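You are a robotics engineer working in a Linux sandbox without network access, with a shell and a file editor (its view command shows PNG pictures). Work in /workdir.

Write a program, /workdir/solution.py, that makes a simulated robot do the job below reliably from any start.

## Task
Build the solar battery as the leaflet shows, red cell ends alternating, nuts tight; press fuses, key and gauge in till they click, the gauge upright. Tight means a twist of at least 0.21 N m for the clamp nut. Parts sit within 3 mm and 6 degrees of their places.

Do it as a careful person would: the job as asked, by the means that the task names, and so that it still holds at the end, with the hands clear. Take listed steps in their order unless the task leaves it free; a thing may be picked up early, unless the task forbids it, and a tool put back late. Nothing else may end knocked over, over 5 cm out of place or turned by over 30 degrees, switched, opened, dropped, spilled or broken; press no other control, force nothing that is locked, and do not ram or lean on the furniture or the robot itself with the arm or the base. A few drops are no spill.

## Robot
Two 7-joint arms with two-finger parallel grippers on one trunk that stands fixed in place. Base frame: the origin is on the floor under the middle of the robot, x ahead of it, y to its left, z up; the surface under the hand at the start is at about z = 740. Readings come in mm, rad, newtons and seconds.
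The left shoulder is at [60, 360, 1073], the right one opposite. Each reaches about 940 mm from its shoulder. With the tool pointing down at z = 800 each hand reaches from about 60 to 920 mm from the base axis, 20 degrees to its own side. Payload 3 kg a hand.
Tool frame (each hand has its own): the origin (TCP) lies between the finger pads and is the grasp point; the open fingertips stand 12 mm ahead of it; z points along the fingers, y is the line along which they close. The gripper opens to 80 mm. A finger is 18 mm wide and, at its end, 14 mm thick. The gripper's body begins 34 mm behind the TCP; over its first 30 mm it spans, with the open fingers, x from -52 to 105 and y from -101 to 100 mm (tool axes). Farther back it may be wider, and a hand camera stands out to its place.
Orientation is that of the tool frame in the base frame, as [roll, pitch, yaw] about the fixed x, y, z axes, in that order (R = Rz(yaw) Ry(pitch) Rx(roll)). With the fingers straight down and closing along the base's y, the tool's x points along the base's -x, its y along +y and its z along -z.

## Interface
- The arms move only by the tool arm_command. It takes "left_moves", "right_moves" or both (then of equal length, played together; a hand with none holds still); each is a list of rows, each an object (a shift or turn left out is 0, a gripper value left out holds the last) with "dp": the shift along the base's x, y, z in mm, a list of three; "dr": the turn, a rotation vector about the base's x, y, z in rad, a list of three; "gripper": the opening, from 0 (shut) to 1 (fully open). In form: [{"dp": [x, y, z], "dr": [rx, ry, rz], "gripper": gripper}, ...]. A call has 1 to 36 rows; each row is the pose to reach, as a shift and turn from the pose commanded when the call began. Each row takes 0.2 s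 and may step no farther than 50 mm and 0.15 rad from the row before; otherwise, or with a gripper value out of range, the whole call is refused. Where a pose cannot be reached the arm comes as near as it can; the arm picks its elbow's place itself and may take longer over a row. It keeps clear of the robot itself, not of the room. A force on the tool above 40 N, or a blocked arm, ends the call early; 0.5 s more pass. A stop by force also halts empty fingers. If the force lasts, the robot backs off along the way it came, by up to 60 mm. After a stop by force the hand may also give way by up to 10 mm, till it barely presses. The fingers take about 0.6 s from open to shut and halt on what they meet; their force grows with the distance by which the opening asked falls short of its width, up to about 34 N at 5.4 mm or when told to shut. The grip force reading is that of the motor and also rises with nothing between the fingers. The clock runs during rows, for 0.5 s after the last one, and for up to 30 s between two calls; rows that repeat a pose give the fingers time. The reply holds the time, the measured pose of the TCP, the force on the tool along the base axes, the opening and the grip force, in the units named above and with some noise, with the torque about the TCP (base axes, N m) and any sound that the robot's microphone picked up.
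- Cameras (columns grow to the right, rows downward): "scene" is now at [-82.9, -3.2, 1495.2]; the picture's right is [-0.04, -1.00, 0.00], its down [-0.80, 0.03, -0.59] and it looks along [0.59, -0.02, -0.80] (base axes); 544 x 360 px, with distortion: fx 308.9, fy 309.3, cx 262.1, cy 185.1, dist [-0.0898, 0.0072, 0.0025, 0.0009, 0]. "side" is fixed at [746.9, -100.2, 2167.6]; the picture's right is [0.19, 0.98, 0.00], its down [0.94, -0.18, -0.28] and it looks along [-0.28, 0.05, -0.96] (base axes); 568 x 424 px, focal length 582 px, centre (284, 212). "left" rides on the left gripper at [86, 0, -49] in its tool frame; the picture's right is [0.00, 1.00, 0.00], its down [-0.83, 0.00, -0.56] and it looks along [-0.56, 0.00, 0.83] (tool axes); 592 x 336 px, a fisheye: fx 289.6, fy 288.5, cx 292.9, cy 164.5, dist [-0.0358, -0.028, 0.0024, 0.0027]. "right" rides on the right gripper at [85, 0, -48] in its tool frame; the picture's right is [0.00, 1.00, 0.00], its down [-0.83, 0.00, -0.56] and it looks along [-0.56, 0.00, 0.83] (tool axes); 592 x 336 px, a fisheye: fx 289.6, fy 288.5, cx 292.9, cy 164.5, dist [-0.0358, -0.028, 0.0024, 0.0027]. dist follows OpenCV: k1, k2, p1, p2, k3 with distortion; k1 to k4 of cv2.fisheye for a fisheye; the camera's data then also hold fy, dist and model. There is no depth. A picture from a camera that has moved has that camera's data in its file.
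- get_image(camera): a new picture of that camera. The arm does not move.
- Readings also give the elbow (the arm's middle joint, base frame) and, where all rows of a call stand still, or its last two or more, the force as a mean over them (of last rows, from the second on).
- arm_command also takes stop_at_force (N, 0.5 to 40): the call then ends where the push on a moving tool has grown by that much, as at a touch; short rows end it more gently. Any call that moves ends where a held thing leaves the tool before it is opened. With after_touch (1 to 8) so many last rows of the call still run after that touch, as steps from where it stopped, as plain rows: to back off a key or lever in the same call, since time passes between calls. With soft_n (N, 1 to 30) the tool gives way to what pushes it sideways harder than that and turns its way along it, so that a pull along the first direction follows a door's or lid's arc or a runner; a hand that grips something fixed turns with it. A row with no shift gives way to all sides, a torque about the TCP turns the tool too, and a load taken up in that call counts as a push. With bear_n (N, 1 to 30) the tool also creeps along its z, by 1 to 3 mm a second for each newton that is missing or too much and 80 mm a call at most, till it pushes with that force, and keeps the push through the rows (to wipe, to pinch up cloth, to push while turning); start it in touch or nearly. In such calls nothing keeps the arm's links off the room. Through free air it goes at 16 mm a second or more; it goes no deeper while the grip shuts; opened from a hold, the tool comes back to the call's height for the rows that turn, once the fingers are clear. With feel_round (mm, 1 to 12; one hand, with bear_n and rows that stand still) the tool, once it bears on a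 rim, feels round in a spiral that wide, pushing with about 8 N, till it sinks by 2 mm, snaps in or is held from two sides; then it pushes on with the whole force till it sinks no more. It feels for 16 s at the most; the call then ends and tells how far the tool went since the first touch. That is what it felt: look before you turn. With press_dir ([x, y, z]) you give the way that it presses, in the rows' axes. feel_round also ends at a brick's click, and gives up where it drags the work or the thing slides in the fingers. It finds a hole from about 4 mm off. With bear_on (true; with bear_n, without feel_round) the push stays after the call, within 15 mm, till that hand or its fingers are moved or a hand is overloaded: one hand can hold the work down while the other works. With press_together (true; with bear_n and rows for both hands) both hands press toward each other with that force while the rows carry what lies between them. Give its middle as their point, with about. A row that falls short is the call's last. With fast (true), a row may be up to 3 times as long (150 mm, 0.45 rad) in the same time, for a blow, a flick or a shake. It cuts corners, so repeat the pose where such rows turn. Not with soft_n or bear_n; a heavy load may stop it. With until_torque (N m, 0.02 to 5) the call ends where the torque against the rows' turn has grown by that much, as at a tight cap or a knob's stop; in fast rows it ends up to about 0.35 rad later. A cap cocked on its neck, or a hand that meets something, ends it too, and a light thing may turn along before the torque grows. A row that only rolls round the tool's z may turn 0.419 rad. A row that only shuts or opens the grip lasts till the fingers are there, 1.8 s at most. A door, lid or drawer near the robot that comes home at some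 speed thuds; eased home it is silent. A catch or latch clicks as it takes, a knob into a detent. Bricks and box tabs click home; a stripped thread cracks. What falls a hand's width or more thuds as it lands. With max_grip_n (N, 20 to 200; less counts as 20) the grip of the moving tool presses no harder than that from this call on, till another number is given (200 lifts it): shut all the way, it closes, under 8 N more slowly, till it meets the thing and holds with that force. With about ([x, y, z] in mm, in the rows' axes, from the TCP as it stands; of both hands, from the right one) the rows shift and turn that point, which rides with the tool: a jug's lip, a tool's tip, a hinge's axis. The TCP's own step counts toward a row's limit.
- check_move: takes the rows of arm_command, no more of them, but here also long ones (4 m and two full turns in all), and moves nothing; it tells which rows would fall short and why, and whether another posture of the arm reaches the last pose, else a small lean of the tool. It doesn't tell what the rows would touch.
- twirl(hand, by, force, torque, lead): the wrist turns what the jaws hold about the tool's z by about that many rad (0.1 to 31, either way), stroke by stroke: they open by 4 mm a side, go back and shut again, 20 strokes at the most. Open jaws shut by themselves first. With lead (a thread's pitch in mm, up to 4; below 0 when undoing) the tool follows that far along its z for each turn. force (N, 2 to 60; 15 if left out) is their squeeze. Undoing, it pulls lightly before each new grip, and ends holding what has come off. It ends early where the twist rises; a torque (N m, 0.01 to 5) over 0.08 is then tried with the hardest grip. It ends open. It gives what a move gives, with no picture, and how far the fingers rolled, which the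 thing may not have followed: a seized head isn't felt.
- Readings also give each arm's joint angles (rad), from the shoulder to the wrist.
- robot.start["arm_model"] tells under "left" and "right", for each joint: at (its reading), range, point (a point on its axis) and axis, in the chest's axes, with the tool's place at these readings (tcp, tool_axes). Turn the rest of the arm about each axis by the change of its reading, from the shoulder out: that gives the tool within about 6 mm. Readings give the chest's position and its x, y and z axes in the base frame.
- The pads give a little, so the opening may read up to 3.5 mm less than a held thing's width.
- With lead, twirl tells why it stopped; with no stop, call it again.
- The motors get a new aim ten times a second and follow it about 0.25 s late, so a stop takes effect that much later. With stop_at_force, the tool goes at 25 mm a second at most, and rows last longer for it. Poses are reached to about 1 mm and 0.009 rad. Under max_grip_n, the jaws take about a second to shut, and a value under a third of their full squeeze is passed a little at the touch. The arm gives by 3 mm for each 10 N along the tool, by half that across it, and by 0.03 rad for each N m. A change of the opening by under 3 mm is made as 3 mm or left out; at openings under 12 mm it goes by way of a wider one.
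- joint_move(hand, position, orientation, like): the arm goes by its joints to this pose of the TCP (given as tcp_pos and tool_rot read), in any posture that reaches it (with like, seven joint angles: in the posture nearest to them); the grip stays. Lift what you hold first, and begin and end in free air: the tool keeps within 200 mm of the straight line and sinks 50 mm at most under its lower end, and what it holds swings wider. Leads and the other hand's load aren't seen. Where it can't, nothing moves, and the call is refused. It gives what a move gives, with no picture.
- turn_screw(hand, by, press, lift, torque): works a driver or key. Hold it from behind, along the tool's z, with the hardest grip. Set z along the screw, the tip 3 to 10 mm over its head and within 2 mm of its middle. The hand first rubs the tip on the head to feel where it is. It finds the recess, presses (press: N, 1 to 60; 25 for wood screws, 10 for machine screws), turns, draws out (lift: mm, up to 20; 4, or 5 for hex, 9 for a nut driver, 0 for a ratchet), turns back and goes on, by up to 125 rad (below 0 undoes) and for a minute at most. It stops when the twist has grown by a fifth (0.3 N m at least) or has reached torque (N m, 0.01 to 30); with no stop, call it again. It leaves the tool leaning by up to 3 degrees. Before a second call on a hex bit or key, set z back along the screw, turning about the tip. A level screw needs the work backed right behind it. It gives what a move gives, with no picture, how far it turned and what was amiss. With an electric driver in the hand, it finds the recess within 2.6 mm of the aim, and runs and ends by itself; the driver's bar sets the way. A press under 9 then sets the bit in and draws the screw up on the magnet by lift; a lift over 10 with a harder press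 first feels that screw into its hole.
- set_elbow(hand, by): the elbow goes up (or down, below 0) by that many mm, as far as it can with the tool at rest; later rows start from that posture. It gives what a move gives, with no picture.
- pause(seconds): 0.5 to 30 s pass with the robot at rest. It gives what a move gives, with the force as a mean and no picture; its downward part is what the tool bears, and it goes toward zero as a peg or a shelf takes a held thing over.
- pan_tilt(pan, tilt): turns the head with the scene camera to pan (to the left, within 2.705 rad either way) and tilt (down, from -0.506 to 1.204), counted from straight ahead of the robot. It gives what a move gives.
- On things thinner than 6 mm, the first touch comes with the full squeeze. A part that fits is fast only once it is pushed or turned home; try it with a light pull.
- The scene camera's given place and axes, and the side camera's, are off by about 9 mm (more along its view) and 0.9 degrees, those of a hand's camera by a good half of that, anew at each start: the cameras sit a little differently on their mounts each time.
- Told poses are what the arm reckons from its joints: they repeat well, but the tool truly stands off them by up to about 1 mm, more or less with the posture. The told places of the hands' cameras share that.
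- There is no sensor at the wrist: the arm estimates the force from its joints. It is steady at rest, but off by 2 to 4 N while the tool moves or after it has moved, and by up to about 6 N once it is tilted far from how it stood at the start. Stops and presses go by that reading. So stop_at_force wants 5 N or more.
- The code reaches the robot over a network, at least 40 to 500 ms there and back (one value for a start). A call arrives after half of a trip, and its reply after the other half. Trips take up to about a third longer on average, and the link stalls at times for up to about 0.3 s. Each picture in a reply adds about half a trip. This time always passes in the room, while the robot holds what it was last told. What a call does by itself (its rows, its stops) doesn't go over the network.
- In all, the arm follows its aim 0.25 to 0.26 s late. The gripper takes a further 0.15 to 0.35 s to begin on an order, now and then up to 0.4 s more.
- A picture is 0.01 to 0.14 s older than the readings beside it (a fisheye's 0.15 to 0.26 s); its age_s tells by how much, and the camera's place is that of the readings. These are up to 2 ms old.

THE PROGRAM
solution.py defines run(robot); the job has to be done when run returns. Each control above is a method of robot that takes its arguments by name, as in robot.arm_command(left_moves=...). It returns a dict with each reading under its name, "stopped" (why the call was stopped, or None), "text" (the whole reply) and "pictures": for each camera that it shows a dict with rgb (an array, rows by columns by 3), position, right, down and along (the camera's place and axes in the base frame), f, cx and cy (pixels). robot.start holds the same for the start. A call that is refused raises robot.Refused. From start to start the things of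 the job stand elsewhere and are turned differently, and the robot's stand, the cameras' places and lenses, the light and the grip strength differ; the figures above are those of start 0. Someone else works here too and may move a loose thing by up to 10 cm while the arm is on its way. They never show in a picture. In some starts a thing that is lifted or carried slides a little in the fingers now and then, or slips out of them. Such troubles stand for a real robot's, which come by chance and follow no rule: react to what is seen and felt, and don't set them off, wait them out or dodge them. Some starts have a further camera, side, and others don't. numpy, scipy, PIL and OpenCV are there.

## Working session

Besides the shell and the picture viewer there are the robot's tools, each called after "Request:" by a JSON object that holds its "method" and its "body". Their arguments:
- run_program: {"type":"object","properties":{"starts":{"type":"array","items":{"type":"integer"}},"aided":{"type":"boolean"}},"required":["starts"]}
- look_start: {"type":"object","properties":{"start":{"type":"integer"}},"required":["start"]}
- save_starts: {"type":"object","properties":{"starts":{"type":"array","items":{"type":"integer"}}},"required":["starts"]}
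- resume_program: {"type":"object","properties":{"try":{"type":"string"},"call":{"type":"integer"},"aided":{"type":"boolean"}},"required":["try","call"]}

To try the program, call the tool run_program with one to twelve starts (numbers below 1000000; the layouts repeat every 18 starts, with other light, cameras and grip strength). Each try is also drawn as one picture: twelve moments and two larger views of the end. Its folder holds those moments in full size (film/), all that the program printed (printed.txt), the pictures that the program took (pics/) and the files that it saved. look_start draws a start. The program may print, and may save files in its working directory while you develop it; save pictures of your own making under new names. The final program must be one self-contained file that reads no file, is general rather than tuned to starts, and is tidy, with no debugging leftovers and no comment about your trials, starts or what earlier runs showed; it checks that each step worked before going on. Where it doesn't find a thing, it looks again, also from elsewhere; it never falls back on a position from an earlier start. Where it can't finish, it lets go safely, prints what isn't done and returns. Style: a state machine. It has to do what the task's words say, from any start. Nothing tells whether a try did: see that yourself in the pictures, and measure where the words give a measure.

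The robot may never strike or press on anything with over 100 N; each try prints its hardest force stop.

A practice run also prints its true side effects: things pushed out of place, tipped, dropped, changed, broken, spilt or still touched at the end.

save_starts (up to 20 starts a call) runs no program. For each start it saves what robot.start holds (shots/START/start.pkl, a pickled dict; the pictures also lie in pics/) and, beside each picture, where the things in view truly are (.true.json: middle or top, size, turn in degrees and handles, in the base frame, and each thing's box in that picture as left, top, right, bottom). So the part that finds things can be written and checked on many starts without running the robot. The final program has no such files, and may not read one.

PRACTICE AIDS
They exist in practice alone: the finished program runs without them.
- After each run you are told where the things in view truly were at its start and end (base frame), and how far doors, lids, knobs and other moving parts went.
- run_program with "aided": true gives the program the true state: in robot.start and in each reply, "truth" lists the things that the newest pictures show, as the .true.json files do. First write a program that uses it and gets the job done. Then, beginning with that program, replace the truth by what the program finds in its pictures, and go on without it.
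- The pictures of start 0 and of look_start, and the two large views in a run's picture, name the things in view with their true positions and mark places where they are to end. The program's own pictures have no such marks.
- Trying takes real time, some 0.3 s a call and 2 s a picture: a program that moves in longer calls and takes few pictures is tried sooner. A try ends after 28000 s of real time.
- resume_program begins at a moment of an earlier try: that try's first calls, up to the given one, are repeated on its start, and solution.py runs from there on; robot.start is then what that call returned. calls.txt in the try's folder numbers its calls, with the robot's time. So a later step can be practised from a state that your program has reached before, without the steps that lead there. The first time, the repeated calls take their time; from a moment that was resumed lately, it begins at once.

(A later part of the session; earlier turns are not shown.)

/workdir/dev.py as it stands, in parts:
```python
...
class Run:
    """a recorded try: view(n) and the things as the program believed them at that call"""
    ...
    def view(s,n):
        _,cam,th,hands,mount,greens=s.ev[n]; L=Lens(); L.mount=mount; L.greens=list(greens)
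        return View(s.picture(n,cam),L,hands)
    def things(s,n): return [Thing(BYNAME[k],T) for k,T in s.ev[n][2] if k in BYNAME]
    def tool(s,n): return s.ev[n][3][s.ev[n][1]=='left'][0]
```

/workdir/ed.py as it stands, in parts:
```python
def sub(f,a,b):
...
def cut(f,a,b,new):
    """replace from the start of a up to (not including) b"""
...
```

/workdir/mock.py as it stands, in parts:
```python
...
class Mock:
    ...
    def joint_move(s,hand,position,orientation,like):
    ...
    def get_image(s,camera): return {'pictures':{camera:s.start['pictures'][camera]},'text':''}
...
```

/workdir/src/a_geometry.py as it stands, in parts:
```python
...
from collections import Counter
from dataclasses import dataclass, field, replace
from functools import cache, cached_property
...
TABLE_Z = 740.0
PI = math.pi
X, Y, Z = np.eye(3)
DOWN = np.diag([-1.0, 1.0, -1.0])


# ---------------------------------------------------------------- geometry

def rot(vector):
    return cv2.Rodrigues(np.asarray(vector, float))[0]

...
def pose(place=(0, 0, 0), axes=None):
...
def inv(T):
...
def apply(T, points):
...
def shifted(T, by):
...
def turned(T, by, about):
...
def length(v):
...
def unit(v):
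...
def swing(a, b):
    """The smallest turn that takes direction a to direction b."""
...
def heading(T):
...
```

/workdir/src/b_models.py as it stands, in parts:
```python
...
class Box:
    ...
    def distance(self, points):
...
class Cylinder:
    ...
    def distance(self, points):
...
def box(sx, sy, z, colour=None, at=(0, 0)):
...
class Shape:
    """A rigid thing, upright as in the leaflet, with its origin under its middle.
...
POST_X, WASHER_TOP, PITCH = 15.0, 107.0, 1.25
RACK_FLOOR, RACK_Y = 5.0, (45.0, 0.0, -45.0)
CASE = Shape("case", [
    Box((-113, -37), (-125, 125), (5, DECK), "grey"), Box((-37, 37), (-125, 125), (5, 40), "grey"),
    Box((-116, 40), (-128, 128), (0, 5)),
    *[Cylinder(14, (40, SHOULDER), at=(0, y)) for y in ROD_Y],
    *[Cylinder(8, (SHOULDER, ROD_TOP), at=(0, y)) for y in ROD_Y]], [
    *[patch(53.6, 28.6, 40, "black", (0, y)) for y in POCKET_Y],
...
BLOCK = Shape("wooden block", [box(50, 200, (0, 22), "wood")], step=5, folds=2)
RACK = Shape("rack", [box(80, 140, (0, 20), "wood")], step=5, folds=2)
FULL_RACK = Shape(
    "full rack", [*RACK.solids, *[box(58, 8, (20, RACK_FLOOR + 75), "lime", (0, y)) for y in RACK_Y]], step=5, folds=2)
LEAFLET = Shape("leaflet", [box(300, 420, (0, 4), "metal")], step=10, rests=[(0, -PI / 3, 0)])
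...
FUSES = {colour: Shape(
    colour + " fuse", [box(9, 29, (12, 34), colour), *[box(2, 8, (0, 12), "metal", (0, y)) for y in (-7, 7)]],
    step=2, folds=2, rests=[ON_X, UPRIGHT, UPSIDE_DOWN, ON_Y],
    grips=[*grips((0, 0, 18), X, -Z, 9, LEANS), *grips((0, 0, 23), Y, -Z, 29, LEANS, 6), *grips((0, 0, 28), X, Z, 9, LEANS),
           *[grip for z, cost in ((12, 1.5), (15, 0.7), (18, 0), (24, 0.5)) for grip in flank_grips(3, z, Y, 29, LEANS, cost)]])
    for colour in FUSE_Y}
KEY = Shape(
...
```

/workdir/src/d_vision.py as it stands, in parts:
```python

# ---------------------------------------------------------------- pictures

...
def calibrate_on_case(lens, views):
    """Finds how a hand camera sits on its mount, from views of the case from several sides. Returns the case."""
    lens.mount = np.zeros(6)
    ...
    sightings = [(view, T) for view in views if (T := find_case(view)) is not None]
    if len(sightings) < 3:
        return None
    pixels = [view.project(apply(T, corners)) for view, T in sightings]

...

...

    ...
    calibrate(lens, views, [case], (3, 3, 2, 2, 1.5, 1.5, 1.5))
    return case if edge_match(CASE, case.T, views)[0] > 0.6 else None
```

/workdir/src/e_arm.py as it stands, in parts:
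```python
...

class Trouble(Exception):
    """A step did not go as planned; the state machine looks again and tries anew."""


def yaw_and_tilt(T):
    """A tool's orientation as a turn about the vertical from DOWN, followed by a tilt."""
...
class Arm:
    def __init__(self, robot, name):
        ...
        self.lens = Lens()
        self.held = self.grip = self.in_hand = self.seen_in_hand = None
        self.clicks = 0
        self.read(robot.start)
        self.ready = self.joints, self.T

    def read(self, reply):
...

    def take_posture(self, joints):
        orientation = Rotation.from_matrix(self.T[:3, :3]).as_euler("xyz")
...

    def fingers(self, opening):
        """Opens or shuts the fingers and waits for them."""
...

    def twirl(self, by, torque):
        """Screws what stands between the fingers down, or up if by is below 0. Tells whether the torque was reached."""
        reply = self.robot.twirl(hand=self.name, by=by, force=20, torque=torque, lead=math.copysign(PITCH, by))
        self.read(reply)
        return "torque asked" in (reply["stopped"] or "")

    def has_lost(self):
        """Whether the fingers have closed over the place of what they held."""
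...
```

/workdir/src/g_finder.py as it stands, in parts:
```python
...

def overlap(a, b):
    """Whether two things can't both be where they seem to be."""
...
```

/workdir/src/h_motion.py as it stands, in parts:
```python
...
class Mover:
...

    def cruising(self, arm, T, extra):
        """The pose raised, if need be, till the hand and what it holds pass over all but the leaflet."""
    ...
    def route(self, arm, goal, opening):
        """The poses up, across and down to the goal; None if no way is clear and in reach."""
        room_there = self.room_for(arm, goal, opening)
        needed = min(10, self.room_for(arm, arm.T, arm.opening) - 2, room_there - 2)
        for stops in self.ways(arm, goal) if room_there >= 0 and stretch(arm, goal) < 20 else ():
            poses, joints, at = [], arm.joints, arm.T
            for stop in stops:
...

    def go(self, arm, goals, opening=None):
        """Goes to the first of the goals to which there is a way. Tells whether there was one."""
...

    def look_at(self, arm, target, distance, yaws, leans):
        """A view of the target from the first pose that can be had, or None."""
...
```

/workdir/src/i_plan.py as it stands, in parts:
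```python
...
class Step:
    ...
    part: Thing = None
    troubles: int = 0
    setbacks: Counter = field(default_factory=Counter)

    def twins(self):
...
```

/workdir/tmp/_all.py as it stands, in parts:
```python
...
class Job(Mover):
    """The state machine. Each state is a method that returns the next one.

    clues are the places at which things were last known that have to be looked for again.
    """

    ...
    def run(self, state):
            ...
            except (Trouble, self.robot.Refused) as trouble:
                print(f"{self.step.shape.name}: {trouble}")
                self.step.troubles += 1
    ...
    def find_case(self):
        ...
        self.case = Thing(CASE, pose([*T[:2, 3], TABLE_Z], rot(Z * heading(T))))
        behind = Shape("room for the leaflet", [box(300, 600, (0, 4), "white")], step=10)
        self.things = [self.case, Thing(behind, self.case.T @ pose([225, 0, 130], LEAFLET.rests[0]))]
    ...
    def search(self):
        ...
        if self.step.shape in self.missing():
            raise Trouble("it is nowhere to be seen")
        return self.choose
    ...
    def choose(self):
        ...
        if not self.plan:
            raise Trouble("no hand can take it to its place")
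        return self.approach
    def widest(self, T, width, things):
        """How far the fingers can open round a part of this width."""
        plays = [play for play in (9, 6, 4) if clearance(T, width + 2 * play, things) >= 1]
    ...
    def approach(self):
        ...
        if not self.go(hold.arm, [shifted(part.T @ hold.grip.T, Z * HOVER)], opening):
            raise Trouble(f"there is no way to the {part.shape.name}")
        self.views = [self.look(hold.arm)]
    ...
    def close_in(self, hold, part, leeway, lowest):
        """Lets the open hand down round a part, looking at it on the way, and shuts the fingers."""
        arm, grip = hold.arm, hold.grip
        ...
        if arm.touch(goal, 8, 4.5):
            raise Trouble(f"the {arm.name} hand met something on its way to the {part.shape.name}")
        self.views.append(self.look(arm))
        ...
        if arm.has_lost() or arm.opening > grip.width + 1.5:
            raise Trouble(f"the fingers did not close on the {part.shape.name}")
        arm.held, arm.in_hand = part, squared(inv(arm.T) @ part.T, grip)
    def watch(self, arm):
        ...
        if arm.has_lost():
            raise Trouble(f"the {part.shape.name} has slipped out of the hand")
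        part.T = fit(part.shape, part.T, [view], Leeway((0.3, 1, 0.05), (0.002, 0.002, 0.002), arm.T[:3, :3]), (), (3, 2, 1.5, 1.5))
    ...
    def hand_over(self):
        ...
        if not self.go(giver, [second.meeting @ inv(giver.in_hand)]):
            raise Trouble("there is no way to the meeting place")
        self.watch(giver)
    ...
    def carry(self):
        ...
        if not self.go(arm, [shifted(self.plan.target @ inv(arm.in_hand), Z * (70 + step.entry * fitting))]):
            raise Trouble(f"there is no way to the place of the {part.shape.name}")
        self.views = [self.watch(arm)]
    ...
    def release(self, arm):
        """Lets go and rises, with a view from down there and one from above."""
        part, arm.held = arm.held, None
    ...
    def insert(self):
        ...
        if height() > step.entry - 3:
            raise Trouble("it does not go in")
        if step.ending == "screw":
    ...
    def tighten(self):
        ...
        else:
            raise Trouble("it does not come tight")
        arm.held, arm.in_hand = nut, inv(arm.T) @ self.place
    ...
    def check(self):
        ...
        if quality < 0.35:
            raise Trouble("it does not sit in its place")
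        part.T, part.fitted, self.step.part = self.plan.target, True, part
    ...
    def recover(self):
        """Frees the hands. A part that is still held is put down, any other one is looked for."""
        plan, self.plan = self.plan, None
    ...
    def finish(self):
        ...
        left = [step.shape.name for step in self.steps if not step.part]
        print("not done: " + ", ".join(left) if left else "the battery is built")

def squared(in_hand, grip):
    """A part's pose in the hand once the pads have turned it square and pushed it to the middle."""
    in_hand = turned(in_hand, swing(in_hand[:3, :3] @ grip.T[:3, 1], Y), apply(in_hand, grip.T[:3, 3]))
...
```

```bash
cd /workdir && python3 - <<'E'
from ed import *
# ---- arm
sub('src/e_arm.py','''        self.held = self.grip = self.in_hand = self.seen_in_hand = None
        self.clicks = 0
        self.read(robot.start)
        self.ready = self.joints, self.T
''','''        self.held = self.grip = self.in_hand = None
        self.clicks = 0
        self.read(robot.start)
        ready = pose([460, 360 * self.side, 1075], DOWN)
        course = self.course(self.joints, self.T, ready)
        self.ready = (course[1], ready) if course else (self.joints, self.T)
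''')
cut('src/e_arm.py','    def take_posture(','    def fingers(','''    def take_posture(self, joints, T):
        """Goes by the joints to a pose, in the posture nearest to these angles, if the robot allows it."""
        orientation = Rotation.from_matrix(T[:3, :3]).as_euler("xyz")
        with suppress(self.robot.Refused):
            self.read(self.robot.joint_move(hand=self.name, position=T[:3, 3].tolist(),
                                            orientation=orientation.tolist(), like=joints.tolist()))

    def unwound(self, spare):
        """The tool's pose, rolled as far as it takes to have the last joint that far from its ends."""
        roll = np.clip(self.joints[6], self.limits[6, 0] + spare, self.limits[6, 1] - spare) - self.joints[6]
        return turned(self.T, self.chain(self.joints)[2][6] * roll, self.T[:3, 3])

''')
cut('src/e_arm.py','    def twirl(','    def has_lost','''    def twirl(self, by, torque):
        """Screws down what stands between the fingers. Tells whether the torque was reached."""
        reply = self.robot.twirl(hand=self.name, by=by, force=20, torque=torque, lead=PITCH)
        self.read(reply)
        return "torque asked" in (reply["stopped"] or "")

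''')
sub('src/a_geometry.py','from dataclasses import','from contextlib import suppress\nfrom dataclasses import')
# ---- motion
cut('src/h_motion.py','    def go(self, arm','    def look_at(','''    def reach(self, arm, goals, opening=None):
        """Goes to the first of the goals to which there is a way, if need be from the ready posture. Tells whether it did."""
        width = arm.opening if opening is None else opening
        for afresh in (False, True):
            if afresh:
                goals = [goal for goal in goals if self.admits(arm, goal, width) and arm.course(*arm.ready, goal)]
                if goals:
                    self.get_ready(arm)
            if poses := next(filter(None, (self.route(arm, goal, width) for goal in goals)), None):
                arm.travel(poses, opening)
                return True
        return False

    def get_ready(self, arm):
        """Brings the arm to the pose and posture from which the planner reckons."""
        joints, T = arm.ready
        arm.travel(self.route(arm, T, arm.opening) or between(arm.T, self.cruising(arm, arm.T, 130)))
        if np.abs(joints - arm.joints).max() > 0.3:
            arm.take_posture(joints, T)

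    def go(self, arm, goals, opening=None):
        """Like reach, once the other arm is out of the way."""
        other = self.other(arm)
        farthest = max(other.side * T[1, 3] for T in (arm.T, goals[0]))
        if not other.held and other.side * other.T[1, 3] < min(farthest + ELBOW_ROOM, FARTHEST_ASIDE) - 5:
            self.park(other, max(farthest, other.side * self.case.T[1, 3] + 120))
        self.straighten(arm)
        return self.reach(arm, goals, opening)

    def straighten(self, arm):
        """The elbow creeps round as the arm works; this brings it back, with the empty hand well clear of all."""
        if not arm.held and arm.usual_posture() is not None:
            high = self.cruising(arm, arm.T, 50)
            if self.room_for(arm, high, arm.opening) >= FAR and arm.follow(arm.joints, [high]) is not None:
                arm.line(high)
                if (joints := arm.usual_posture()) is not None:
                    arm.take_posture(joints, arm.T)

    def park(self, arm, farthest):
        """Takes the arm aside, so that the other one can come that far over to its side."""
        aside = arm.side * np.clip(farthest + ELBOW_ROOM, 330, FARTHEST_ASIDE)
        places = itertools.product((420, 520), (1080, 1000), (0, -0.8 * arm.side))
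        if not self.reach(arm, [pose([x, aside, z], rot(Z * yaw) @ DOWN) for x, z, yaw in places]):
            raise Trouble(f"the {arm.name} arm finds no way aside")
        self.straighten(arm)

    def look(self, arm):
        """A view from the hand's camera. Its place is reckoned from the tool's, so that the two agree."""
        picture = self.robot.get_image(camera=arm.name)["pictures"][arm.name]
        return View(dict(picture, position=apply(arm.T, CAMERA_PLACE)), arm.lens, [(a.T, a.opening) for a in self.arms])

''')
sub('src/h_motion.py','''        room_there = self.room_for(arm, goal, opening)
        needed = min(10, self.room_for(arm, arm.T, arm.opening) - 2, room_there - 2)
        for stops in self.ways(arm, goal) if room_there >= 0 and stretch(arm, goal) < 20 else ():
''','''        needed = min(12, self.room_for(arm, arm.T, arm.opening), self.room_for(arm, goal, opening)) - 2
        for stops in self.ways(arm, goal) if self.admits(arm, goal, opening) else ():
''')
sub('src/h_motion.py','''    def cruising(self''','''    def admits(self, arm, T, opening):
        return stretch(arm, T) < 20 and self.room_for(arm, T, opening) >= 0

    def cruising(self''')
sub('src/i_plan.py','''    troubles: int = 0
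''','''    troubles: int = 0
    plans: int = 0
''')
sub('dev.py','''        return View(s.picture(n,cam),L,hands)''','''        return View(dict(s.picture(n,cam),**({'position':apply(s.tool(n),CAMERA_PLACE)} if int(os.path.basename(s.dir)[:3])>15 else {})),L,hands)''')
E
cat > src/j_job.py <<'E'


# ---------------------------------------------------------------- the job

SURVEY_SPOTS = [(-200, 400), (-40, 400), (130, 400), (130, 140), (-40, 140), (-200, 140)]
CASE_VIEWS = [(290, 0.9, 0.55), (290, 0.0, 0.7), (270, -1.2, 0.35), (250, -2.5, 0.2)]
HEAD_TURNS = [(0.0, 0.9), (0.0, 1.1), (0.3, 0.9), (-0.3, 0.9), (0.0, 0.7)]
NEAR = Leeway((6, 6, 2), (0.01, 0.01, 0.15))
UNSTEADY = Leeway((4, 4, 4), (0.05, 0.05, 0.05))
SIGHTED = Leeway((4, 4, 2), (0.004, 0.004, 0.03))
HALF_TURN = pose(axes=rot(Z * PI))
MOST_TROUBLES, MOST_PLANS, TIGHT = 8, 20, 0.3


class Job(Mover):
    """The state machine. Each state is a method that returns the next one.

    views are those of the work in hand. lost are the things that have to be looked for, as they were last known.
    """

    def __init__(self, robot):
        super().__init__(robot)
        self.steps, self.views, self.lost = leaflet_steps(), [], []
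        self.step = self.steps[0]
        self.plan = self.on_table = None

    def run(self, state):
        while state:
            try:
                state = state()
            except (Trouble, self.robot.Refused) as trouble:
                print(f"{self.step.shape.name}: {trouble}")
                self.step.troubles += 1
                beyond = self.step.troubles - MOST_TROUBLES
                state = self.recover if beyond < 3 else self.give_up if beyond == 3 else None
        left = [step.shape.name for step in self.steps if not step.part]
        print("not done: " + ", ".join(left) if left else "the battery is built")

    # ------------------------------------------------------------ knowing where things are

    def find_case(self):
        picture = self.robot.start["pictures"]["scene"]
        if self.step.troubles:
            for arm in self.arms:
                self.park(arm, 250)
            pan, tilt = HEAD_TURNS[(self.step.troubles - 1) % len(HEAD_TURNS)]
            self.robot.pan_tilt(pan=pan, tilt=tilt)
            picture = self.robot.get_image(camera="scene")["pictures"]["scene"]
        T = find_case(View(picture, Lens()))
        if T is None:
            raise Trouble("the case is not to be seen")
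        self.case = Thing(CASE, pose([*T[:2, 3], TABLE_Z], rot(Z * heading(T))))
        behind = Shape("room for the leaflet", [box(300, 600, (0, 4), "white")], step=10)
        self.things = [self.case, Thing(behind, self.case.T @ pose([225, 0, 130], LEAFLET.rests[0]))]
        return self.survey

    def look_over_table(self, arm):
        yaws = np.roll([0, -0.5 * arm.side, 0.5 * arm.side], self.step.troubles)
        views = [self.look_at(arm, apply(self.case.T, [x, arm.side * y, 0]), 300, yaws, (0.15, 0.35, 0.55, 0.75))
                 for x, y in SURVEY_SPOTS]
        return [view for view in views if view]

    def survey(self):
        views = []
        for arm in self.arms:
            own = self.look_over_table(arm)
            own += [self.look_at(arm, apply(self.case.T, [-40, 0, 35]), distance, arm.side * yaw * np.array([1, 0.8, 0.6]),
                                 (lean, lean + 0.2, lean - 0.2)) for distance, yaw, lean in CASE_VIEWS]
            own = [view for view in own if view]
            self.case.T = calibrate_on_case(arm.lens, own[-7:])
            views += own
        self.case.T = fit(CASE, shifted(self.case.T, Z * (TABLE_Z - self.case.T[2, 3])), views, STANDING, reaches=(3, 2, 1.5))
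        chart = Chart(views, [self.case, find_leaflet(views, self.case)])
        chart.find([PRESSURE_PLATE, FULL_RACK, BLOCK] + [CELL] * 4)
        chart.find([LINK] * 3 + [GAUGE, KEY, NUT, NUT, *FUSES.values()])
        chart.find(list(TERMINALS.values()))
        self.things, self.on_table = chart.things, chart.on_table & ~chart.clutter()
        for thing in list(self.things):
            if thing.shape is FULL_RACK:
                thing.shape = RACK
                self.things += [Thing(INSULATOR, thing.T @ pose([0, y, RACK_FLOOR])) for y in RACK_Y]
        self.discover(views)
        return self.choose

    def missing(self):
        wanted = Counter([RACK, BLOCK] + [step.shape for step in self.steps])
        return list((wanted - Counter(thing.shape for thing in self.things)).elements())

    def discover(self, views):
        """Adds the missing things that the views show, however they lie."""
        if views and self.missing():
            chart, step = Chart(views, self.things, self.on_table), self.step
            chart.find([shape for shape in self.missing() if not shape.grips])
            guesses = [Thing(step.shape, self.case.T @ step.place @ turn, fitted=True) for turn in (np.eye(4), HALF_TURN)]
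            chart.find_again([shape for shape in self.missing() if shape.grips], self.lost + guesses)
            self.things += [replace(thing, fitted=False) for thing in chart.things[len(self.things):]]
        self.lost = [thing for thing in self.lost if thing.shape in self.missing()]
        for gauge in (thing for thing in self.things if thing.shape is GAUGE and thing.upright and not thing.fitted):
            others = self.around(gauge)
            if near := best_views(views, apply(gauge.T, GAUGE.high * Z), others, 4):
                gauge.T = dial_upward(gauge.T, near, others)

    def lose(self, thing):
        self.things.remove(thing)
        self.lost.append(thing)

    def look_round(self, thing):
        """Views from three sides of the place where a thing was, or to which it fell."""
        level = level_at(thing.middle, self.around())
        spot = np.r_[thing.middle[:2], min(thing.middle[2], level + thing.shape.radius)]
        arm = min(self.arms, key=lambda arm: abs(length((spot - arm.pivots[0])[:2]) - 520))
        turn = (0.0, 0.5, -0.5)[self.step.troubles % 3]
        views = [self.look_at(arm, spot, 270, yaw + turn + np.array([0, 0.4, -0.4]), (0.45, 0.25, 0.05)) for yaw in (-1.3, 0, 1.3)]
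        return [view for view in views if view]

    def search(self):
        views = []
        for thing in self.lost:
            if thing in self.lost:
                views += self.look_round(thing)
                self.discover(views)
        for arm in self.arms:
            if self.lost or self.step.shape in self.missing():
                views += self.look_over_table(arm)
                self.discover(views)
        if self.step.shape in self.missing():
            raise Trouble("it is nowhere to be seen")
        self.lost = []
        return self.choose

    def sighted(self, part, leeway, least=0.5):
        """Fits the part to the views. Tells whether the newest ones bear it out."""
        others = self.around(part)
        T = fit(part.shape, part.T, self.views, leeway, others, (6, 5, 4, 3, 2, 2, 1.5))
        if judged(part.shape, T, self.views[-2:], others).quality < least:
            return False
        part.T = dial_upward(T, self.views, others) if part.shape is GAUGE and part in self.around() and part.upright else T
        return True

    def sight(self, arm, part, leeway, least=0.5):
        """Takes another view of a part before the hand goes on to it, and sees that its neighbours are where they were."""
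        self.views.append(self.look(arm))
        gone = [] if self.step.troubles > 1 else [
            thing for thing in self.around(part, self.case) if not thing.fitted and thing.shape is not LEAFLET
            and length(thing.middle - arm.T[:3, 3]) < 280 and is_gone(thing, self.views[-1], self.around(thing))]
        for thing in gone:
            self.lose(thing)
        if gone or not self.sighted(part, leeway, least):
            raise Trouble(f"the {(gone or [part])[0].shape.name} is not where it was")

    def watch(self, arm):
        """Looks how the part sits in the hand. Returns the view."""
        part, view = arm.held, self.look(arm)
        if arm.has_lost():
            raise Trouble(f"the {part.shape.name} has slipped out of the hand")
        part.T = in_fingers(part, arm.T, view)
        arm.in_hand = inv(arm.T) @ part.T
        return view

    def seat(self):
        """The step's place, as the views show it."""
        others = [thing for thing in self.things if thing is not self.case]
        frame = fit(CASE, self.case.T, self.views, SIGHTED, others, (5, 4, 3, 2, 2, 1.5))
        note("case", pose_error(CASE, frame, self.case.T)[:3], *edge_match(CASE, frame, self.views, others))
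        seat = frame @ inv(self.case.T) @ self.plan.target
        if self.step.shape is LINK or self.step.shape in TERMINALS.values():
            posts = []
            for cell in (thing for thing in self.things if thing.shape is CELL):
                if abs(apply(inv(self.case.T), cell.middle)[1] - self.step.place[1, 3]) < 33:
                    T = fit(CELL, frame @ inv(self.case.T) @ cell.T, self.views, Leeway((1, 1, 1), (0.01, 0.01, 0.02)),
                            [thing for thing in self.things if thing is not cell], (4, 3, 2, 2, 1.5))
                    both = apply(T, [(x, 0, WASHER_TOP) for x in (-POST_X, POST_X)])
                    posts.append(both[length(both - seat[:3, 3]).argmin()])
            seat = pose(np.mean(posts, 0), seat[:3, :3])
        return seat

    def at_place(self, shape, T):
        """Whether a thing of this shape and pose is the step's part, at or over its place."""
        return shape is self.step.shape and length((T - self.case.T @ self.step.place)[:2, 3]) < 4

    # ------------------------------------------------------------ taking a part

    def choose(self):
        todo = [step for step in self.steps if not step.part]
        if not todo or todo[0].troubles >= MOST_TROUBLES or todo[0].plans >= MOST_PLANS:
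            return self.finish
        self.step, self.plan = todo[0], None
        if self.lost or self.step.shape in self.missing():
            return self.search
        self.step.plans += 1
        self.plan = next_plan(self.arms, self.things, todo, self.case, self.on_table)
        if not self.plan:
            self.lose(next(thing for thing in self.things if thing.shape is self.step.shape and not thing.fitted))
            raise Trouble("no hand can take it to its place")
        return self.approach

    def widest(self, T, width, things):
        """How far the fingers can open round a part of this width."""
        plays = [play for play in (9, 6, 4) if clearance(T, width + 2 * play, things) >= 1]
        return min(width + 2 * max(plays, default=LEAST_PLAY), FULL_OPENING)

    def approach(self):
        part, hold = self.plan.part, self.plan.holds[0]
        planned, self.views = part.T, []
        opening = self.widest(part.T @ hold.grip.T, hold.grip.width, self.around(part))
        if not self.go(hold.arm, [shifted(part.T @ hold.grip.T, Z * HOVER)], opening):
            raise Trouble(f"there is no way to the {part.shape.name}")
        self.sight(hold.arm, part, NEAR)
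        off = pose_error(part.shape, part.T, planned)
        return self.grasp if length(off[:3]) < 6 and length(off[3:]) < 0.2 else self.choose

    def close_in(self, hold, part, leeway, lowest):
        """Lets the open hand down round a part, looking at it on the way, and shuts the fingers."""
        arm, grip = hold.arm, hold.grip
        arm.line(shifted(part.T @ grip.T, Z * 40))
        self.sight(arm, part, leeway)
        goal = part.T @ grip.T
        goal[2, 3] = max(goal[2, 3], lowest)
        arm.line(shifted(goal, Z * 32))
        if arm.touch(goal, 8, 4.5):
            raise Trouble(f"the {arm.name} hand met something on its way to the {part.shape.name}")
        self.sight(arm, part, leeway, 0.3)
        arm.grip = grip
        arm.fingers(0)
        if arm.has_lost() or arm.opening > grip.width + 1.5:
            raise Trouble(f"the fingers did not close on the {part.shape.name}")
        arm.held, arm.in_hand = part, squared(inv(arm.T) @ part.T, grip)
        part.T = arm.T @ arm.in_hand

    def grasp(self):
        part, hold = self.plan.part, self.plan.holds[0]
        level = max(TABLE_Z, foot_of(part))
        self.close_in(hold, part, NEAR, (part.T @ hold.grip.T)[2, 3] + level - foot_of(part) - 0.5)
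        if self.step.ending == "screw" and self.at_place(part.shape, part.T):
            return self.tighten
        self.watch(hold.arm)
        hold.arm.line(shifted(hold.arm.T, Z * HOVER), shift=25)
        return self.hand_over if len(self.plan.holds) > 1 else self.carry

    def hand_over(self):
        part, (first, second) = self.plan.part, self.plan.holds
        giver, taker, self.views = first.arm, second.arm, []
        if not self.go(giver, [self.plan.meeting @ inv(giver.in_hand)]):
            raise Trouble("there is no way to the meeting place")
        self.watch(giver)
        if not self.go(taker, [shifted(part.T @ second.grip.T, Z * 90)], second.grip.width + 10):
            raise Trouble("there is no way to the meeting place")
        self.sight(taker, part, UNSTEADY)
        self.close_in(second, part, UNSTEADY, TABLE_Z)
        giver.held = None
        giver.fingers(first.grip.width + 10)
        giver.line(giver.T @ pose(-Z * 70), shift=20)
        self.watch(taker)
        self.park(giver, giver.side * self.case.T[1, 3] + 120)
        return self.carry

    # ------------------------------------------------------------ setting it down

    def carry(self):
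        arm, part = self.plan.holds[-1].arm, self.plan.part
        fitting = self.at_place(part.shape, self.plan.target)
        if not self.go(arm, [shifted(self.plan.target @ inv(arm.in_hand), Z * (70 + self.step.entry * fitting))]):
            raise Trouble(f"there is no way to the place of the {part.shape.name}")
        self.views = [self.watch(arm)]
        return self.insert if fitting else self.put_down

    def put_down(self):
        arm, part = self.plan.holds[-1].arm, self.plan.part
        goal = self.plan.target @ inv(arm.in_hand)
        arm.line(shifted(goal, Z * 30), shift=25)
        if not arm.touch(shifted(goal, Z * 8), 6, 4.5):
            arm.touch(shifted(goal, -Z * 6), 6, 1.5)
        self.release(arm)
        part.T = shifted(self.plan.target, (part.T - self.plan.target)[:3, 3] * [1, 1, 0])
        if arm.grip.rough or not self.sighted(part, NEAR, 0.6):
            self.lose(part)
        return self.choose

    def release(self, arm):
        """Lets go and rises, with a view from down there and one from above."""
        arm.held = None
        arm.fingers(self.widest(arm.T, arm.grip.width, self.around(self.plan.part)))
        self.views = [self.look(arm)]
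        arm.line(shifted(arm.T, Z * 75), shift=20)
        self.views.append(self.look(arm))

    def insert(self):
        arm, step = self.plan.holds[-1].arm, self.step
        arm.line(shifted(self.seat() @ inv(arm.in_hand), Z * (step.entry + 18)), shift=25)
        self.views.append(self.watch(arm))
        goal, clicks = self.seat() @ inv(arm.in_hand), arm.clicks

        def height():
            return arm.T[2, 3] - goal[2, 3]

        arm.line(shifted(goal, Z * (step.entry + 6)))
        arm.touch(shifted(goal, -Z * 8), 7, 2)
        note("sunk", arm.T[:3, 3] - goal[:3, 3], arm.force)
        if height() > step.entry - 4 and arm.clicks == clicks:
            arm.press(10, 3, feel_round=3 + min(step.troubles, 2))
            note("felt", arm.T[:3, 3] - goal[:3, 3], arm.force)
            if height() > step.entry - 3 and arm.clicks == clicks:
                raise Trouble("it does not go in")
        if step.ending == "screw":
            return self.tighten
        if step.ending == "click" or height() > 4:
            arm.press(28 if step.ending == "click" else 12)
            note("pressed", arm.T[:3, 3] - goal[:3, 3], arm.force)
        if step.ending == "click" and arm.clicks == clicks:
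            raise Trouble("it does not click")
        self.release(arm)
        return self.check

    def tighten(self):
        arm, nut = self.plan.holds[-1].arm, self.plan.part
        centre = np.r_[arm.T[:2, 3], (self.plan.target @ inv(arm.in_hand))[2, 3] + 2.5]
        arm.held, nut.T = None, self.plan.target
        for _ in range(4):
            tight = arm.twirl(22, TIGHT)
            note("twirl", tight, arm.T[:3, 3] - centre)
            arm.line(pose(centre, rot(Z * yaw_and_tilt(arm.unwound(0.5))[0]) @ DOWN))
            if tight:
                self.release(arm)
                return self.check
        raise Trouble("it does not come tight")

    def check(self):
        part, others, seat = self.plan.part, self.around(self.plan.part), self.seat()
        T = fit(part.shape, seat, self.views, Leeway((3, 3, 3), (0.05, 0.05, 0.05)), others)
        if part.shape is GAUGE:
            T = dial_upward(T, self.views, others)
        off, quality = pose_error(part.shape, T, seat), judged(part.shape, T, self.views, others).quality
        note("check", off[:3], np.degrees(off[3:]).round(1), quality)
        if quality < 0.42 or np.any(np.abs(off) > [3.5, 3.5, 3.5, 0.11, 0.11, 0.08]):
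            raise Trouble("it does not sit in its place")
        if part.shape.folds == 1 and judged(part.shape, T @ HALF_TURN, self.views, others).quality > quality:
            raise Trouble("it is the wrong way round")
        part.T, part.fitted, self.step.part = self.plan.target, True, part
        return self.choose

    # ------------------------------------------------------------ when something went wrong

    def recover(self):
        """Frees the hands. A part that is still held is put down, any other one is looked for."""
        plan, self.plan = self.plan, None
        if plan:
            self.step.setbacks.update(hold.grip for hold in plan.holds)
        for arm in self.arms:
            if arm.held and arm.has_lost():
                arm.held = None
            if not arm.held and arm.grip and arm.opening < arm.grip.width + 3:
                arm.fingers(arm.grip.width + 6)
        if plan and plan.part in self.around():
            self.lose(plan.part)
        for arm in sorted(self.arms, key=lambda arm: arm.T[2, 2]):
            self.draw_back(arm)
        for arm in self.arms:
            if arm.held:
                self.plan = Planner(self.arms, self.around(), Counter()).unload(arm, self.on_table)
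                return self.carry
        return self.find_case if self.on_table is None else self.choose

    def draw_back(self, arm):
        """Takes the hand up out of tight places, or back if it lies level."""
        way = Z if arm.T[2, 2] < -0.7 else -arm.T[:3, 2]
        tight = self.room_for(arm, arm.T, arm.opening) < FAR
        goal = self.cruising(arm, shifted(arm.unwound(0.15), 70 * way * tight), 0)
        if not np.allclose(goal, arm.T):
            arm.line(goal, shift=20)

    def give_up(self):
        """Sets down what is still held right where the hand is."""
        for arm in self.arms:
            if arm.held:
                arm.touch(shifted(arm.T, Z * (TABLE_Z - 5 - foot_of(arm.held))), 6, 5)
                arm.held = None
                arm.fingers(arm.grip.width + 8)
                arm.play(between(arm.T, shifted(arm.T, Z * 100), shift=20))
        return self.finish

    def finish(self):
        for arm in self.arms:
            self.park(arm, 100)


def squared(in_hand, grip):
    """A part's pose in the hand once the pads have turned it square and pushed it to the middle."""
    in_hand = turned(in_hand, swing(in_hand[:3, :3] @ grip.T[:3, 1], Y), apply(in_hand, grip.T[:3, 3]))
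    return shifted(in_hand, -Y * apply(in_hand, grip.T[:3, 3])[1])


def run(robot):
    job = Job(robot)
    job.run(job.find_case)
E
python3 - <<'E'
from ed import *
sub('src/d_vision.py','from views of the case from several sides. Returns the case."""','from views of the case from several sides. Returns its pose."""')
sub('src/d_vision.py','''    if len(sightings) < 3:
        return None
''','''    if len(sightings) < 3:
        raise Trouble("the hand's camera doesn't show the case")
''')
sub('src/d_vision.py','''    return case if edge_match(CASE, case.T, views)[0] > 0.6 else None''','''    if edge_match(CASE, case.T, views)[0] < 0.55:
        raise Trouble("the views of the case don't agree")
    return case.T''')
sub('src/e_arm.py','''class Trouble(Exception):
    """A step did not go as planned; the state machine looks again and tries anew."""


''','')
sub('src/a_geometry.py','''DOWN = np.diag([-1.0, 1.0, -1.0])

''','''DOWN = np.diag([-1.0, 1.0, -1.0])


class Trouble(Exception):
    """A step did not go as planned; the state machine looks again and tries anew."""

''')
sub('src/g_finder.py','def overlap(a, b):','''def is_gone(thing, view, others):
    """Whether the view shows the thing's place, and something else there."""
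    good, covered = colour_match(thing.shape, thing.T, [view], others)
    return covered > 400 and good[0] < 0.2 * covered


def in_fingers(part, tool, view):
    """A held part's pose: between the pads as before, unless the view shows that it has slid down and turned."""
    shape, closing = part.shape, tool[:3, 1]
    firm = fit(shape, part.T, [view], Leeway((0.3, 1, 0.05), (0.002, 0.002, 0.002), tool[:3, :3]), (), (3, 2, 1.5, 1.5))
    fall = unit(closing * closing[2] - Z)
    shifts = np.outer(np.arange(-2, 12.1), fall)
    poses = [turned(firm, closing * turn, tool[:3, 3]) for turn in np.arange(-3, 4) * 0.05]
    scores = np.array([ridge_match(shape, T, [view], (), shifts) for T in poses])
    turn, shift = np.unravel_index(scores.argmax(), scores.shape)
    leeway = Leeway((0.5, 1, 2), (0.002, 0.05, 0.002), np.array([np.cross(closing, fall), closing, fall]).T)
    slid = fit(shape, shifted(poses[turn], shifts[shift]), [view], leeway, (), (3, 2, 1.5, 1.5))
    return slid if judged(shape, slid, [view], ()).quality > judged(shape, firm, [view], ()).quality + 0.13 else firm


def overlap(a, b):''')
E
cat > tmp/q.py <<'E'
import sys,re; sys.path.insert(0,'/workdir')
from dev import *
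import dev
for r in map(int,sys.argv[1:]):
    R=Run(f'015_start{r}'); txt=open(R.dir+'/printed.txt').read(); gone=[]; lo=[]; sl=[]; tot=0
    for n in map(int,re.findall(r'sight (\d+)',txt)):
        v=R.view(n); th=R.things(n); T=R.tool(n); tgt=min(th,key=lambda t:length((t.middle-T[:3,3])[:2])+1e3*(not t.shape.grips))
        for t in th:
            if t is not tgt and t.shape not in (CASE,LEAFLET) and length(t.middle-T[:3,3])<280 and foot_of(t)<746.5:
                g,c=colour_match(t.shape,t.T,[v],[o for o in th if o is not t])
                if c>400: lo.append((round(g[0]/c,2),n,t.shape.name,int(c)))
    print(r,len(lo),sorted(lo)[:5])
    for n in map(int,re.findall(r'in hand (\d+)',txt)):
        v=R.view(n); th=R.things(n); T=R.tool(n); p=min((t for t in th if t.shape.grips),key=lambda t:t.shape.distance(apply(inv(t.T),T[:3,3])))
        v.told[:3,3]=apply(T,CAMERA_PLACE)
        F=in_fingers(p,T,v); e=pose_error(p.shape,inv(T)@F,inv(T)@p.T); tot+=1
        if abs(e[4])>0.01 or abs(e[2])>0.5: sl.append(f'{n} {p.shape.name} {e[:3].round(1)} {np.degrees(e[4]):.1f}')
    print('   slid',len(sl),'of',tot,'; '.join(sl))
E
export OMP_NUM_THREADS=1 OPENBLAS_NUM_THREADS=1; python3 -c "import dev"; (python3 tmp/q.py 9 19 24 > tmp/o1 2>&1 & sleep 2; python3 tmp/q.py 7 10 12 > tmp/o2 2>&1; wait); cat tmp/o1 tmp/o2
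```

```text
9 163 [(np.float64(0.45), 341, 'link', 520), (np.float64(0.47), 47, 'gauge', 816), (np.float64(0.48), 121, 'black terminal', 409), (np.float64(0.49), 123, 'nut', 2331), (np.float64(0.51), 249, 'insulating plate', 2484)]
   slid 26 of 53 52 red fuse [-0.2 -0.  -0.9] -0.1; 56 red fuse [-0.7  0.3 -0.3] 2.0; 67 red fuse [-0.3 -0.1 -0.8] -0.2; 91 blue fuse [-0.3  0.4 -1.6] 0.1; 94 blue fuse [-2.4  0.  -0. ] -1.8; 105 blue fuse [-0.1 -0.3 -2.5] -0.3; 108 blue fuse [-0.  -0.1 -2.3] -0.3; 110 blue fuse [-0.   0.  -2.3] -0.4; 148 yellow fuse [-1.6  0.3 -1.9] -5.0; 150 yellow fuse [-1.5  0.2 -2.4] -6.0; 171 key [-0.3  0.2 -1.9] -0.6; 190 key [ 0.1 -0.1 -1.3] -0.2; 210 key [-1.  -0.1  1.2] -3.3; 212 key [-1. -0.  1.] -3.9; 235 gauge [ 0.1  0.1 -1.3] -0.1; 237 gauge [ 0.  -0.2 -1.4] -0.4; 281 insulating plate [-0.1 -0.4 -0.9] 0.5; 287 insulating plate [ 0.2  0.2 -1. ] -0.3; 343 cell [-0.3  0.6  2.2] 0.7; 385 cell [ 0.4 -0.4 -1.1] 0.8; 408 cell [ 0.5  0.3 -0.4] 0.7; 411 cell [ 0.9  0.4 -0.1] 0.7; 413 cell [ 1.6  0.3 -0.7] 2.2; 437 link [ 0.3  0.  -2.3] 2.7; 486 link [-0.   0.1 -1.7] -0.0; 491 link [ 1.9 -0.2 -2.5] 7.7
19 80 [(np.float64(0.33), 150, 'pressure plate', 2852), (np.float64(0.48), 259, 'key', 681), (np.float64(0.53), 264, 'pressure plate', 4802), (np.float64(0.68), 147, 'pressure plate', 5717), (np.float64(0.7), 172, 'key', 2666)]
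   slid 16 of 25 66 red fuse [ 0.7 -0.  -1.3] 6.5; 72 red fuse [-0.8  0.  -0.4] 6.6; 113 blue fuse [ 0.2 -0.3 -1.7] 0.4; 116 blue fuse [-2.5 -0.2 -0.4] -0.7; 127 blue fuse [-0.5  0.2 -0.8] 4.2; 132 blue fuse [-0.3  0.6 -0.8] 2.9; 134 blue fuse [-0.4 -0.  -0.8] 3.5; 177 yellow fuse [-2.3  0.4 -0.1] -0.9; 194 yellow fuse [-1.6  0.5  0.1] -5.2; 216 key [ 0.   0.1 -1.3] -0.9; 230 key [-1.6 -0.2  0.2] -4.4; 235 key [-0.8 -0.1  4.1] -3.2; 237 key [-1.  -0.1  4.1] -3.4; 248 key [-0.2  0.2  6. ] -1.5; 266 red terminal [-0.7 -0.1 -1.8] -3.3; 269 red terminal [-0.7 -0.5 -1.8] -2.1
24 157 [(np.float64(0.17), 302, 'insulating plate', 2328), (np.float64(0.3), 255, 'nut', 3868), (np.float64(0.38), 258, 'link', 622), (np.float64(0.44), 258, 'nut', 5688), (np.float64(0.5), 218, 'nut', 3488)]
   slid 48 of 74 65 red fuse [-0.6  0.5 -1.9] 0.1; 106 blue fuse [-0.3  0.3 -1. ] -0.5; 146 pressure plate [ 0.2  0.2 -0.7] 0.2; 149 pressure plate [ 0.2  0.2 -0.7] 0.1; 164 yellow fuse [-0.2  0.1 -0.8] -0.5; 205 key [ 0.4  0.1 -0.9] 6.0; 223 key [-0.  -0.4 -2.2] -0.7; 226 key [-0.9  0.  -0.7] 8.4; 240 key [-0.8 -0.  -1.6] -1.5; 242 key [-0.   0.2 -2.3] -0.3; 260 gauge [-0.1 -0.3 -2. ] -0.4; 263 gauge [-0.2 -0.3 -1.9] -0.3; 265 gauge [-0.2 -0.2 -1.8] -0.4; 304 insulating plate [-0.1  0.3 -0.2] 1.8; 307 insulating plate [-0.3  0.6 -1. ] 0.1; 309 insulating plate [ 0.1  0.4 -1.2] -0.5; 324 insulating plate [-0.1  0.4 -0.9] 0.3; 327 insulating plate [-0.3 -0.8 -0.9] -0.4; 329 insulating plate [-0.2  0.1 -0.9] 0.1; 347 cell [ 0.   0.2 -1.3] -0.1; 366 cell [-0.2 -0.1 -1.5] 0.0; 371 cell [ 0.   0.4 -1.6] 0.1; 407 cell [ 0.8  0.3 -0.9] 0.5; 410 cell [ 0.9  0.2 -1.1] 0.3; 412 cell [ 0.7 -0.  -0.9] 0.4; 427 link [-0.1  0.5 -0.9] 0.0; 430 link [-0.1  0.5 -0.8] 0.4; 432 link [-0.1  0.4 -0.9] -0.4; 447 link [ 0.6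 -0.  -1.6] 3.6; 450 link [ 0.3  0.  -1.8] 0.1; 452 link [ 0.8  0.  -2.1] 3.1; 469 link [-0.3  0.5 -2. ] 1.2; 472 link [-0.4  0.3 -2. ] 1.0; 487 link [-0.  -0.3 -1. ] 0.2; 490 link [-0.7 -0.1 -1.6] -2.2; 492 link [-0.4 -0.2 -2. ] -2.9; 527 black terminal [-0.1  0.2 -1.8] -0.7; 530 black terminal [-0.8  0.3 -1.2] -1.6; 532 black terminal [-0.8  0.3 -1.2] -1.7; 547 pressure plate [ 0.  0. -1.] -0.0; 551 pressure plate [-0.  -0.  -0.8] 0.1; 553 pressure plate [-0.1  0.2 -0.9] 0.2; 568 nut [ 0.4 -0.2 -2.1] 2.6; 572 nut [ 0.1  0.4 -1.8] 0.6; 574 nut [-0.   0.3 -1.7] 0.7; 596 nut [-0.  -0.2 -1. ] 0.2; 599 nut [-0.1 -0.2 -1. ] 0.3; 601 nut [-0.1  0.1 -0.8] 0.6
7 174 [(np.float64(0.02), 286, 'insulating plate', 2017), (np.float64(0.29), 281, 'insulating plate', 3329), (np.float64(0.29), 330, 'cell', 420), (np.float64(0.36), 283, 'insulating plate', 5465), (np.float64(0.46), 260, 'insulating plate', 5817)]
   slid 34 of 67 52 red fuse [-0.  -0.1 -1. ] -0.2; 66 red fuse [-0.8 -0.5  4.4] -2.2; 71 red fuse [-0.9 -0.4  4.2] -1.7; 73 red fuse [-1.1 -0.2  4.4] -1.5; 94 blue fuse [-0.4  0.3 -0.3] 2.3; 99 blue fuse [ 3.9 -0.4 -1.5] 0.3; 110 blue fuse [ 0.6  0.5 -1.9] 2.9; 113 blue fuse [-0.1  0.8 -2.3] -0.7; 115 blue fuse [ 0.6  0.5 -2. ] 2.5; 136 yellow fuse [-0.2  0.2 -0.8] -0.5; 176 key [-1.8 -0.2  2.6] -0.1; 179 key [-1.5 -0.4  2.1] -0.4; 195 key [-0.1  0.3 -1.1] -0.7; 293 insulating plate [-0.1  0.8  0.1] 1.3; 332 cell [ 0.2  0.8 -0.8] 0.7; 355 cell [-0.3 -0.5 -1. ] 0.5; 358 cell [-0.6 -0.8 -0.9] 0.4; 360 cell [-0.6 -0.5 -1.6] -0.2; 409 cell [ 0.6  0.6 -0.7] 0.3; 430 link [-1.  -0.1 -1.6] -5.2; 433 link [ 1.  -0.7 -1.9] 6.5; 450 link [ 0.   0.2 -1.7] 1.1; 455 link [ 0.7 -0.4 -1.9] 4.1; 470 link [ 0.   0.  -2.1] 1.8; 490 red terminal [ 0.   0.2 -0.8] 0.3; 493 red terminal [-0.1  0.3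 -0.7] 0.3; 495 red terminal [-0.   0.6 -0.8] 0.2; 510 black terminal [ 0.1  0.6 -1.4] -0.8; 513 black terminal [-1.   0.6  1.3] -0.8; 515 black terminal [-1.   0.7  1.3] -1.0; 530 pressure plate [-0.3 -0.4 -1.1] 0.0; 533 pressure plate [-0.  -0.1 -1.2] -0.2; 535 pressure plate [-0.   0.  -1.1] -0.0; 550 nut [ 0.   0.7 -1.1] 0.1
10 158 [(np.float64(0.34), 265, 'insulating plate', 2792), (np.float64(0.42), 305, 'cell', 505), (np.float64(0.46), 236, 'insulating plate', 2417), (np.float64(0.47), 241, 'insulating plate', 12804), (np.float64(0.48), 390, 'pressure plate', 1528)]
   slid 50 of 89 70 red fuse [ 0.8  0.4 -1.2] 1.4; 97 blue fuse [-0.7 -0.2 -1.8] 1.2; 120 blue fuse [-0.  -0.1 -1.1] 0.8; 122 blue fuse [ 0.  -0.1 -1. ] 0.8; 140 yellow fuse [-0.7  0.6 -1.8] 1.1; 160 yellow fuse [-0.7 -0.3 -1.1] -1.9; 182 key [-0.1  0.3 -1.9] 0.2; 186 key [-0.7  0.1 -0. ] 2.5; 203 key [-1.  -0.6 -1. ] -3.3; 220 gauge [-1.  -0.1 -1.9] -3.3; 224 gauge [-1.  -0.  -2.2] -3.0; 226 gauge [-1.  -0.1 -2.2] -3.3; 243 insulating plate [ 0.7 -0.  -1.9] -0.6; 267 insulating plate [ 0.1 -0.9 -1.5] 0.7; 270 insulating plate [ 0.  -0.4 -1.9] -0.2; 272 insulating plate [-0.1 -0.7 -1.6] 0.2; 287 insulating plate [-0.4 -0.4 -1.2] -0.2; 290 insulating plate [-0.5 -0.4 -1.1] -0.9; 292 insulating plate [-0.4 -0.4 -1.1] -0.7; 307 cell [ 0.4 -0.5 -0.5] -0.5; 310 cell [-0.5 -0.7 -1.6] 0.4; 312 cell [-0.2 -0.8 -1.5] 0.5; 352 cell [-0.7 -0.4 -1.7] 0.2; 392 link [-0.1  0.2 -0.7] 0.9; 395 link [-0.3 -0.3 -0.9] 0.1; 397 link [-1.  -0.2 -1.7] -5.4; 413 link [ 0.8 -0.5  0.6] 5.5; 439 link [-0.  -0.9 -0.8] 1.1; 477 black terminal [-0.8  0.4 -1.2] -3.1; 480 black terminal [-0.7  0.3 -0.8] -2.6; 482 black terminal [-0.7 -0.1 -1.7] -0.8; 500 pressure plate [ 0.4  0.2 -0.9] 0.1; 504 pressure plate [ 0.4  0.5 -1.2] 0.1; 506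 pressure plate [ 0.3  0.2 -1.9] -0.1; 611 nut [ 0.4 -0.2 -2.1] 2.2; 614 nut [ 0.4  0.4 -2. ] 2.1; 662 nut [-0.1  0.2 -0.6] 0.2; 665 nut [-0.1  0.2 -0.8] 0.2; 667 nut [-0.1  0.1 -0.8] 0.0; 690 nut [-0.  -0.4 -1.1] 0.1; 693 nut [-0.1 -0.3 -0.8] 0.1; 695 nut [-0.  -0.2 -0.9] 0.3; 703 nut [ 0.2 -0.1 -1. ] 1.9; 718 nut [-0.1  0.  -0.9] 0.2; 721 nut [-0.1 -0.  -0.9] 0.4; 723 nut [-0.1  0.  -0.7] 0.5; 746 nut [-0. -0. -1.] 0.5; 749 nut [-0.  -0.  -1.1] 0.6; 751 nut [-0.  -0.1 -1.2] 0.7; 759 nut [ 0.8 -0.2 -2.2] 5.7
12 192 [(np.float64(0.0), 407, 'pressure plate', 585), (np.float64(0.24), 322, 'cell', 750), (np.float64(0.52), 233, 'pressure plate', 1464), (np.float64(0.54), 279, 'insulating plate', 1618), (np.float64(0.55), 194, 'gauge', 557)]
   slid 48 of 69 52 red fuse [ 0.3  0.5 -1.1] -0.1; 55 red fuse [-1.   0.5 -0.3] 2.5; 66 red fuse [-1.1  0.2 -0.9] -3.3; 69 red fuse [-1.2 -0.  -0.1] -1.8; 71 red fuse [-1.  -0.4 -1.3] -4.7; 103 blue fuse [-1.8  0.3 -1.9] -9.0; 108 blue fuse [-0.2 -0.2 -2. ] 0.3; 110 blue fuse [-0.1 -0.1 -2.2] -0.1; 142 yellow fuse [-0.7  0.5 -1.5] 0.3; 145 yellow fuse [-0.3 -0.1 -0.7] 8.4; 181 key [-0.2  0.1 -2.3] -3.3; 184 key [-0.2 -0.  -2.2] -3.1; 213 key [-0.9 -0.2 -0.7] -2.9; 218 key [-0.8 -0.3 -0.6] -2.8; 220 key [-0.9 -0.1 -0.7] -3.0; 238 gauge [-0.1 -0.2 -2.1] -0.3; 241 gauge [-0.2  0.  -2. ] -0.3; 243 gauge [-0.3  0.1 -2. ] -0.8; 261 insulating plate [-0.1 -0.  -0.6] 0.7; 264 insulating plate [ 0.1 -0.  -1. ] -0.4; 266 insulating plate [-0.4  0.2 -0.6] 0.7; 281 insulating plate [ 0.3 -0.4 -0.7] 0.4; 302 insulating plate [-1.7  0.  -0.1] -1.8; 305 insulating plate [-1.6 -0.6  0.2] -0.8; 307 insulating plate [-1.7 -0.3  0.1] -0.8; 324 cell [ 0.1  0.3 -1.2] 0.4; 327 cell [-0.2 -0.2 -1.6] 0.3; 345 cell [ 0.2  0.6 -1. ] 0.4; 348 cell [ 0.4  0.5 -1.1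] 0.4; 350 cell [ 0.5  0.6 -1.2] 0.2; 369 cell [-0.1  0.4 -1.1] 0.7; 371 cell [-0.3  0.1 -1. ] 0.8; 391 cell [ 0.1  0.  -0.6] 0.4; 434 link [-0.1 -0.2 -0.8] 0.4; 453 link [-0.5  0.1 -0.6] -3.0; 456 link [-0.3  0.1 -1.1] 0.2; 474 link [-0.2  0.3 -0.7] 0.7; 492 red terminal [ 0. -0. -1.] 0.0; 495 red terminal [-0.  -0.3 -1.1] -1.0; 512 black terminal [-0.7  0.4 -1. ] -2.3; 515 black terminal [-0.7  0.3 -0.8] -1.8; 517 black terminal [-0.7  0.7 -0.8] -1.5; 532 pressure plate [ 0.6  0.1 -0.7] 0.0; 536 pressure plate [ 0.3  0.5 -0.5] 0.2; 538 pressure plate [ 0.4  0.6 -0.5] 0.2; 554 nut [ 0.1 -0.  -0.8] 1.4; 557 nut [ 0.3  0.3 -0.9] 1.4; 559 nut [ 0.3  0.6 -1. ] 1.5
```

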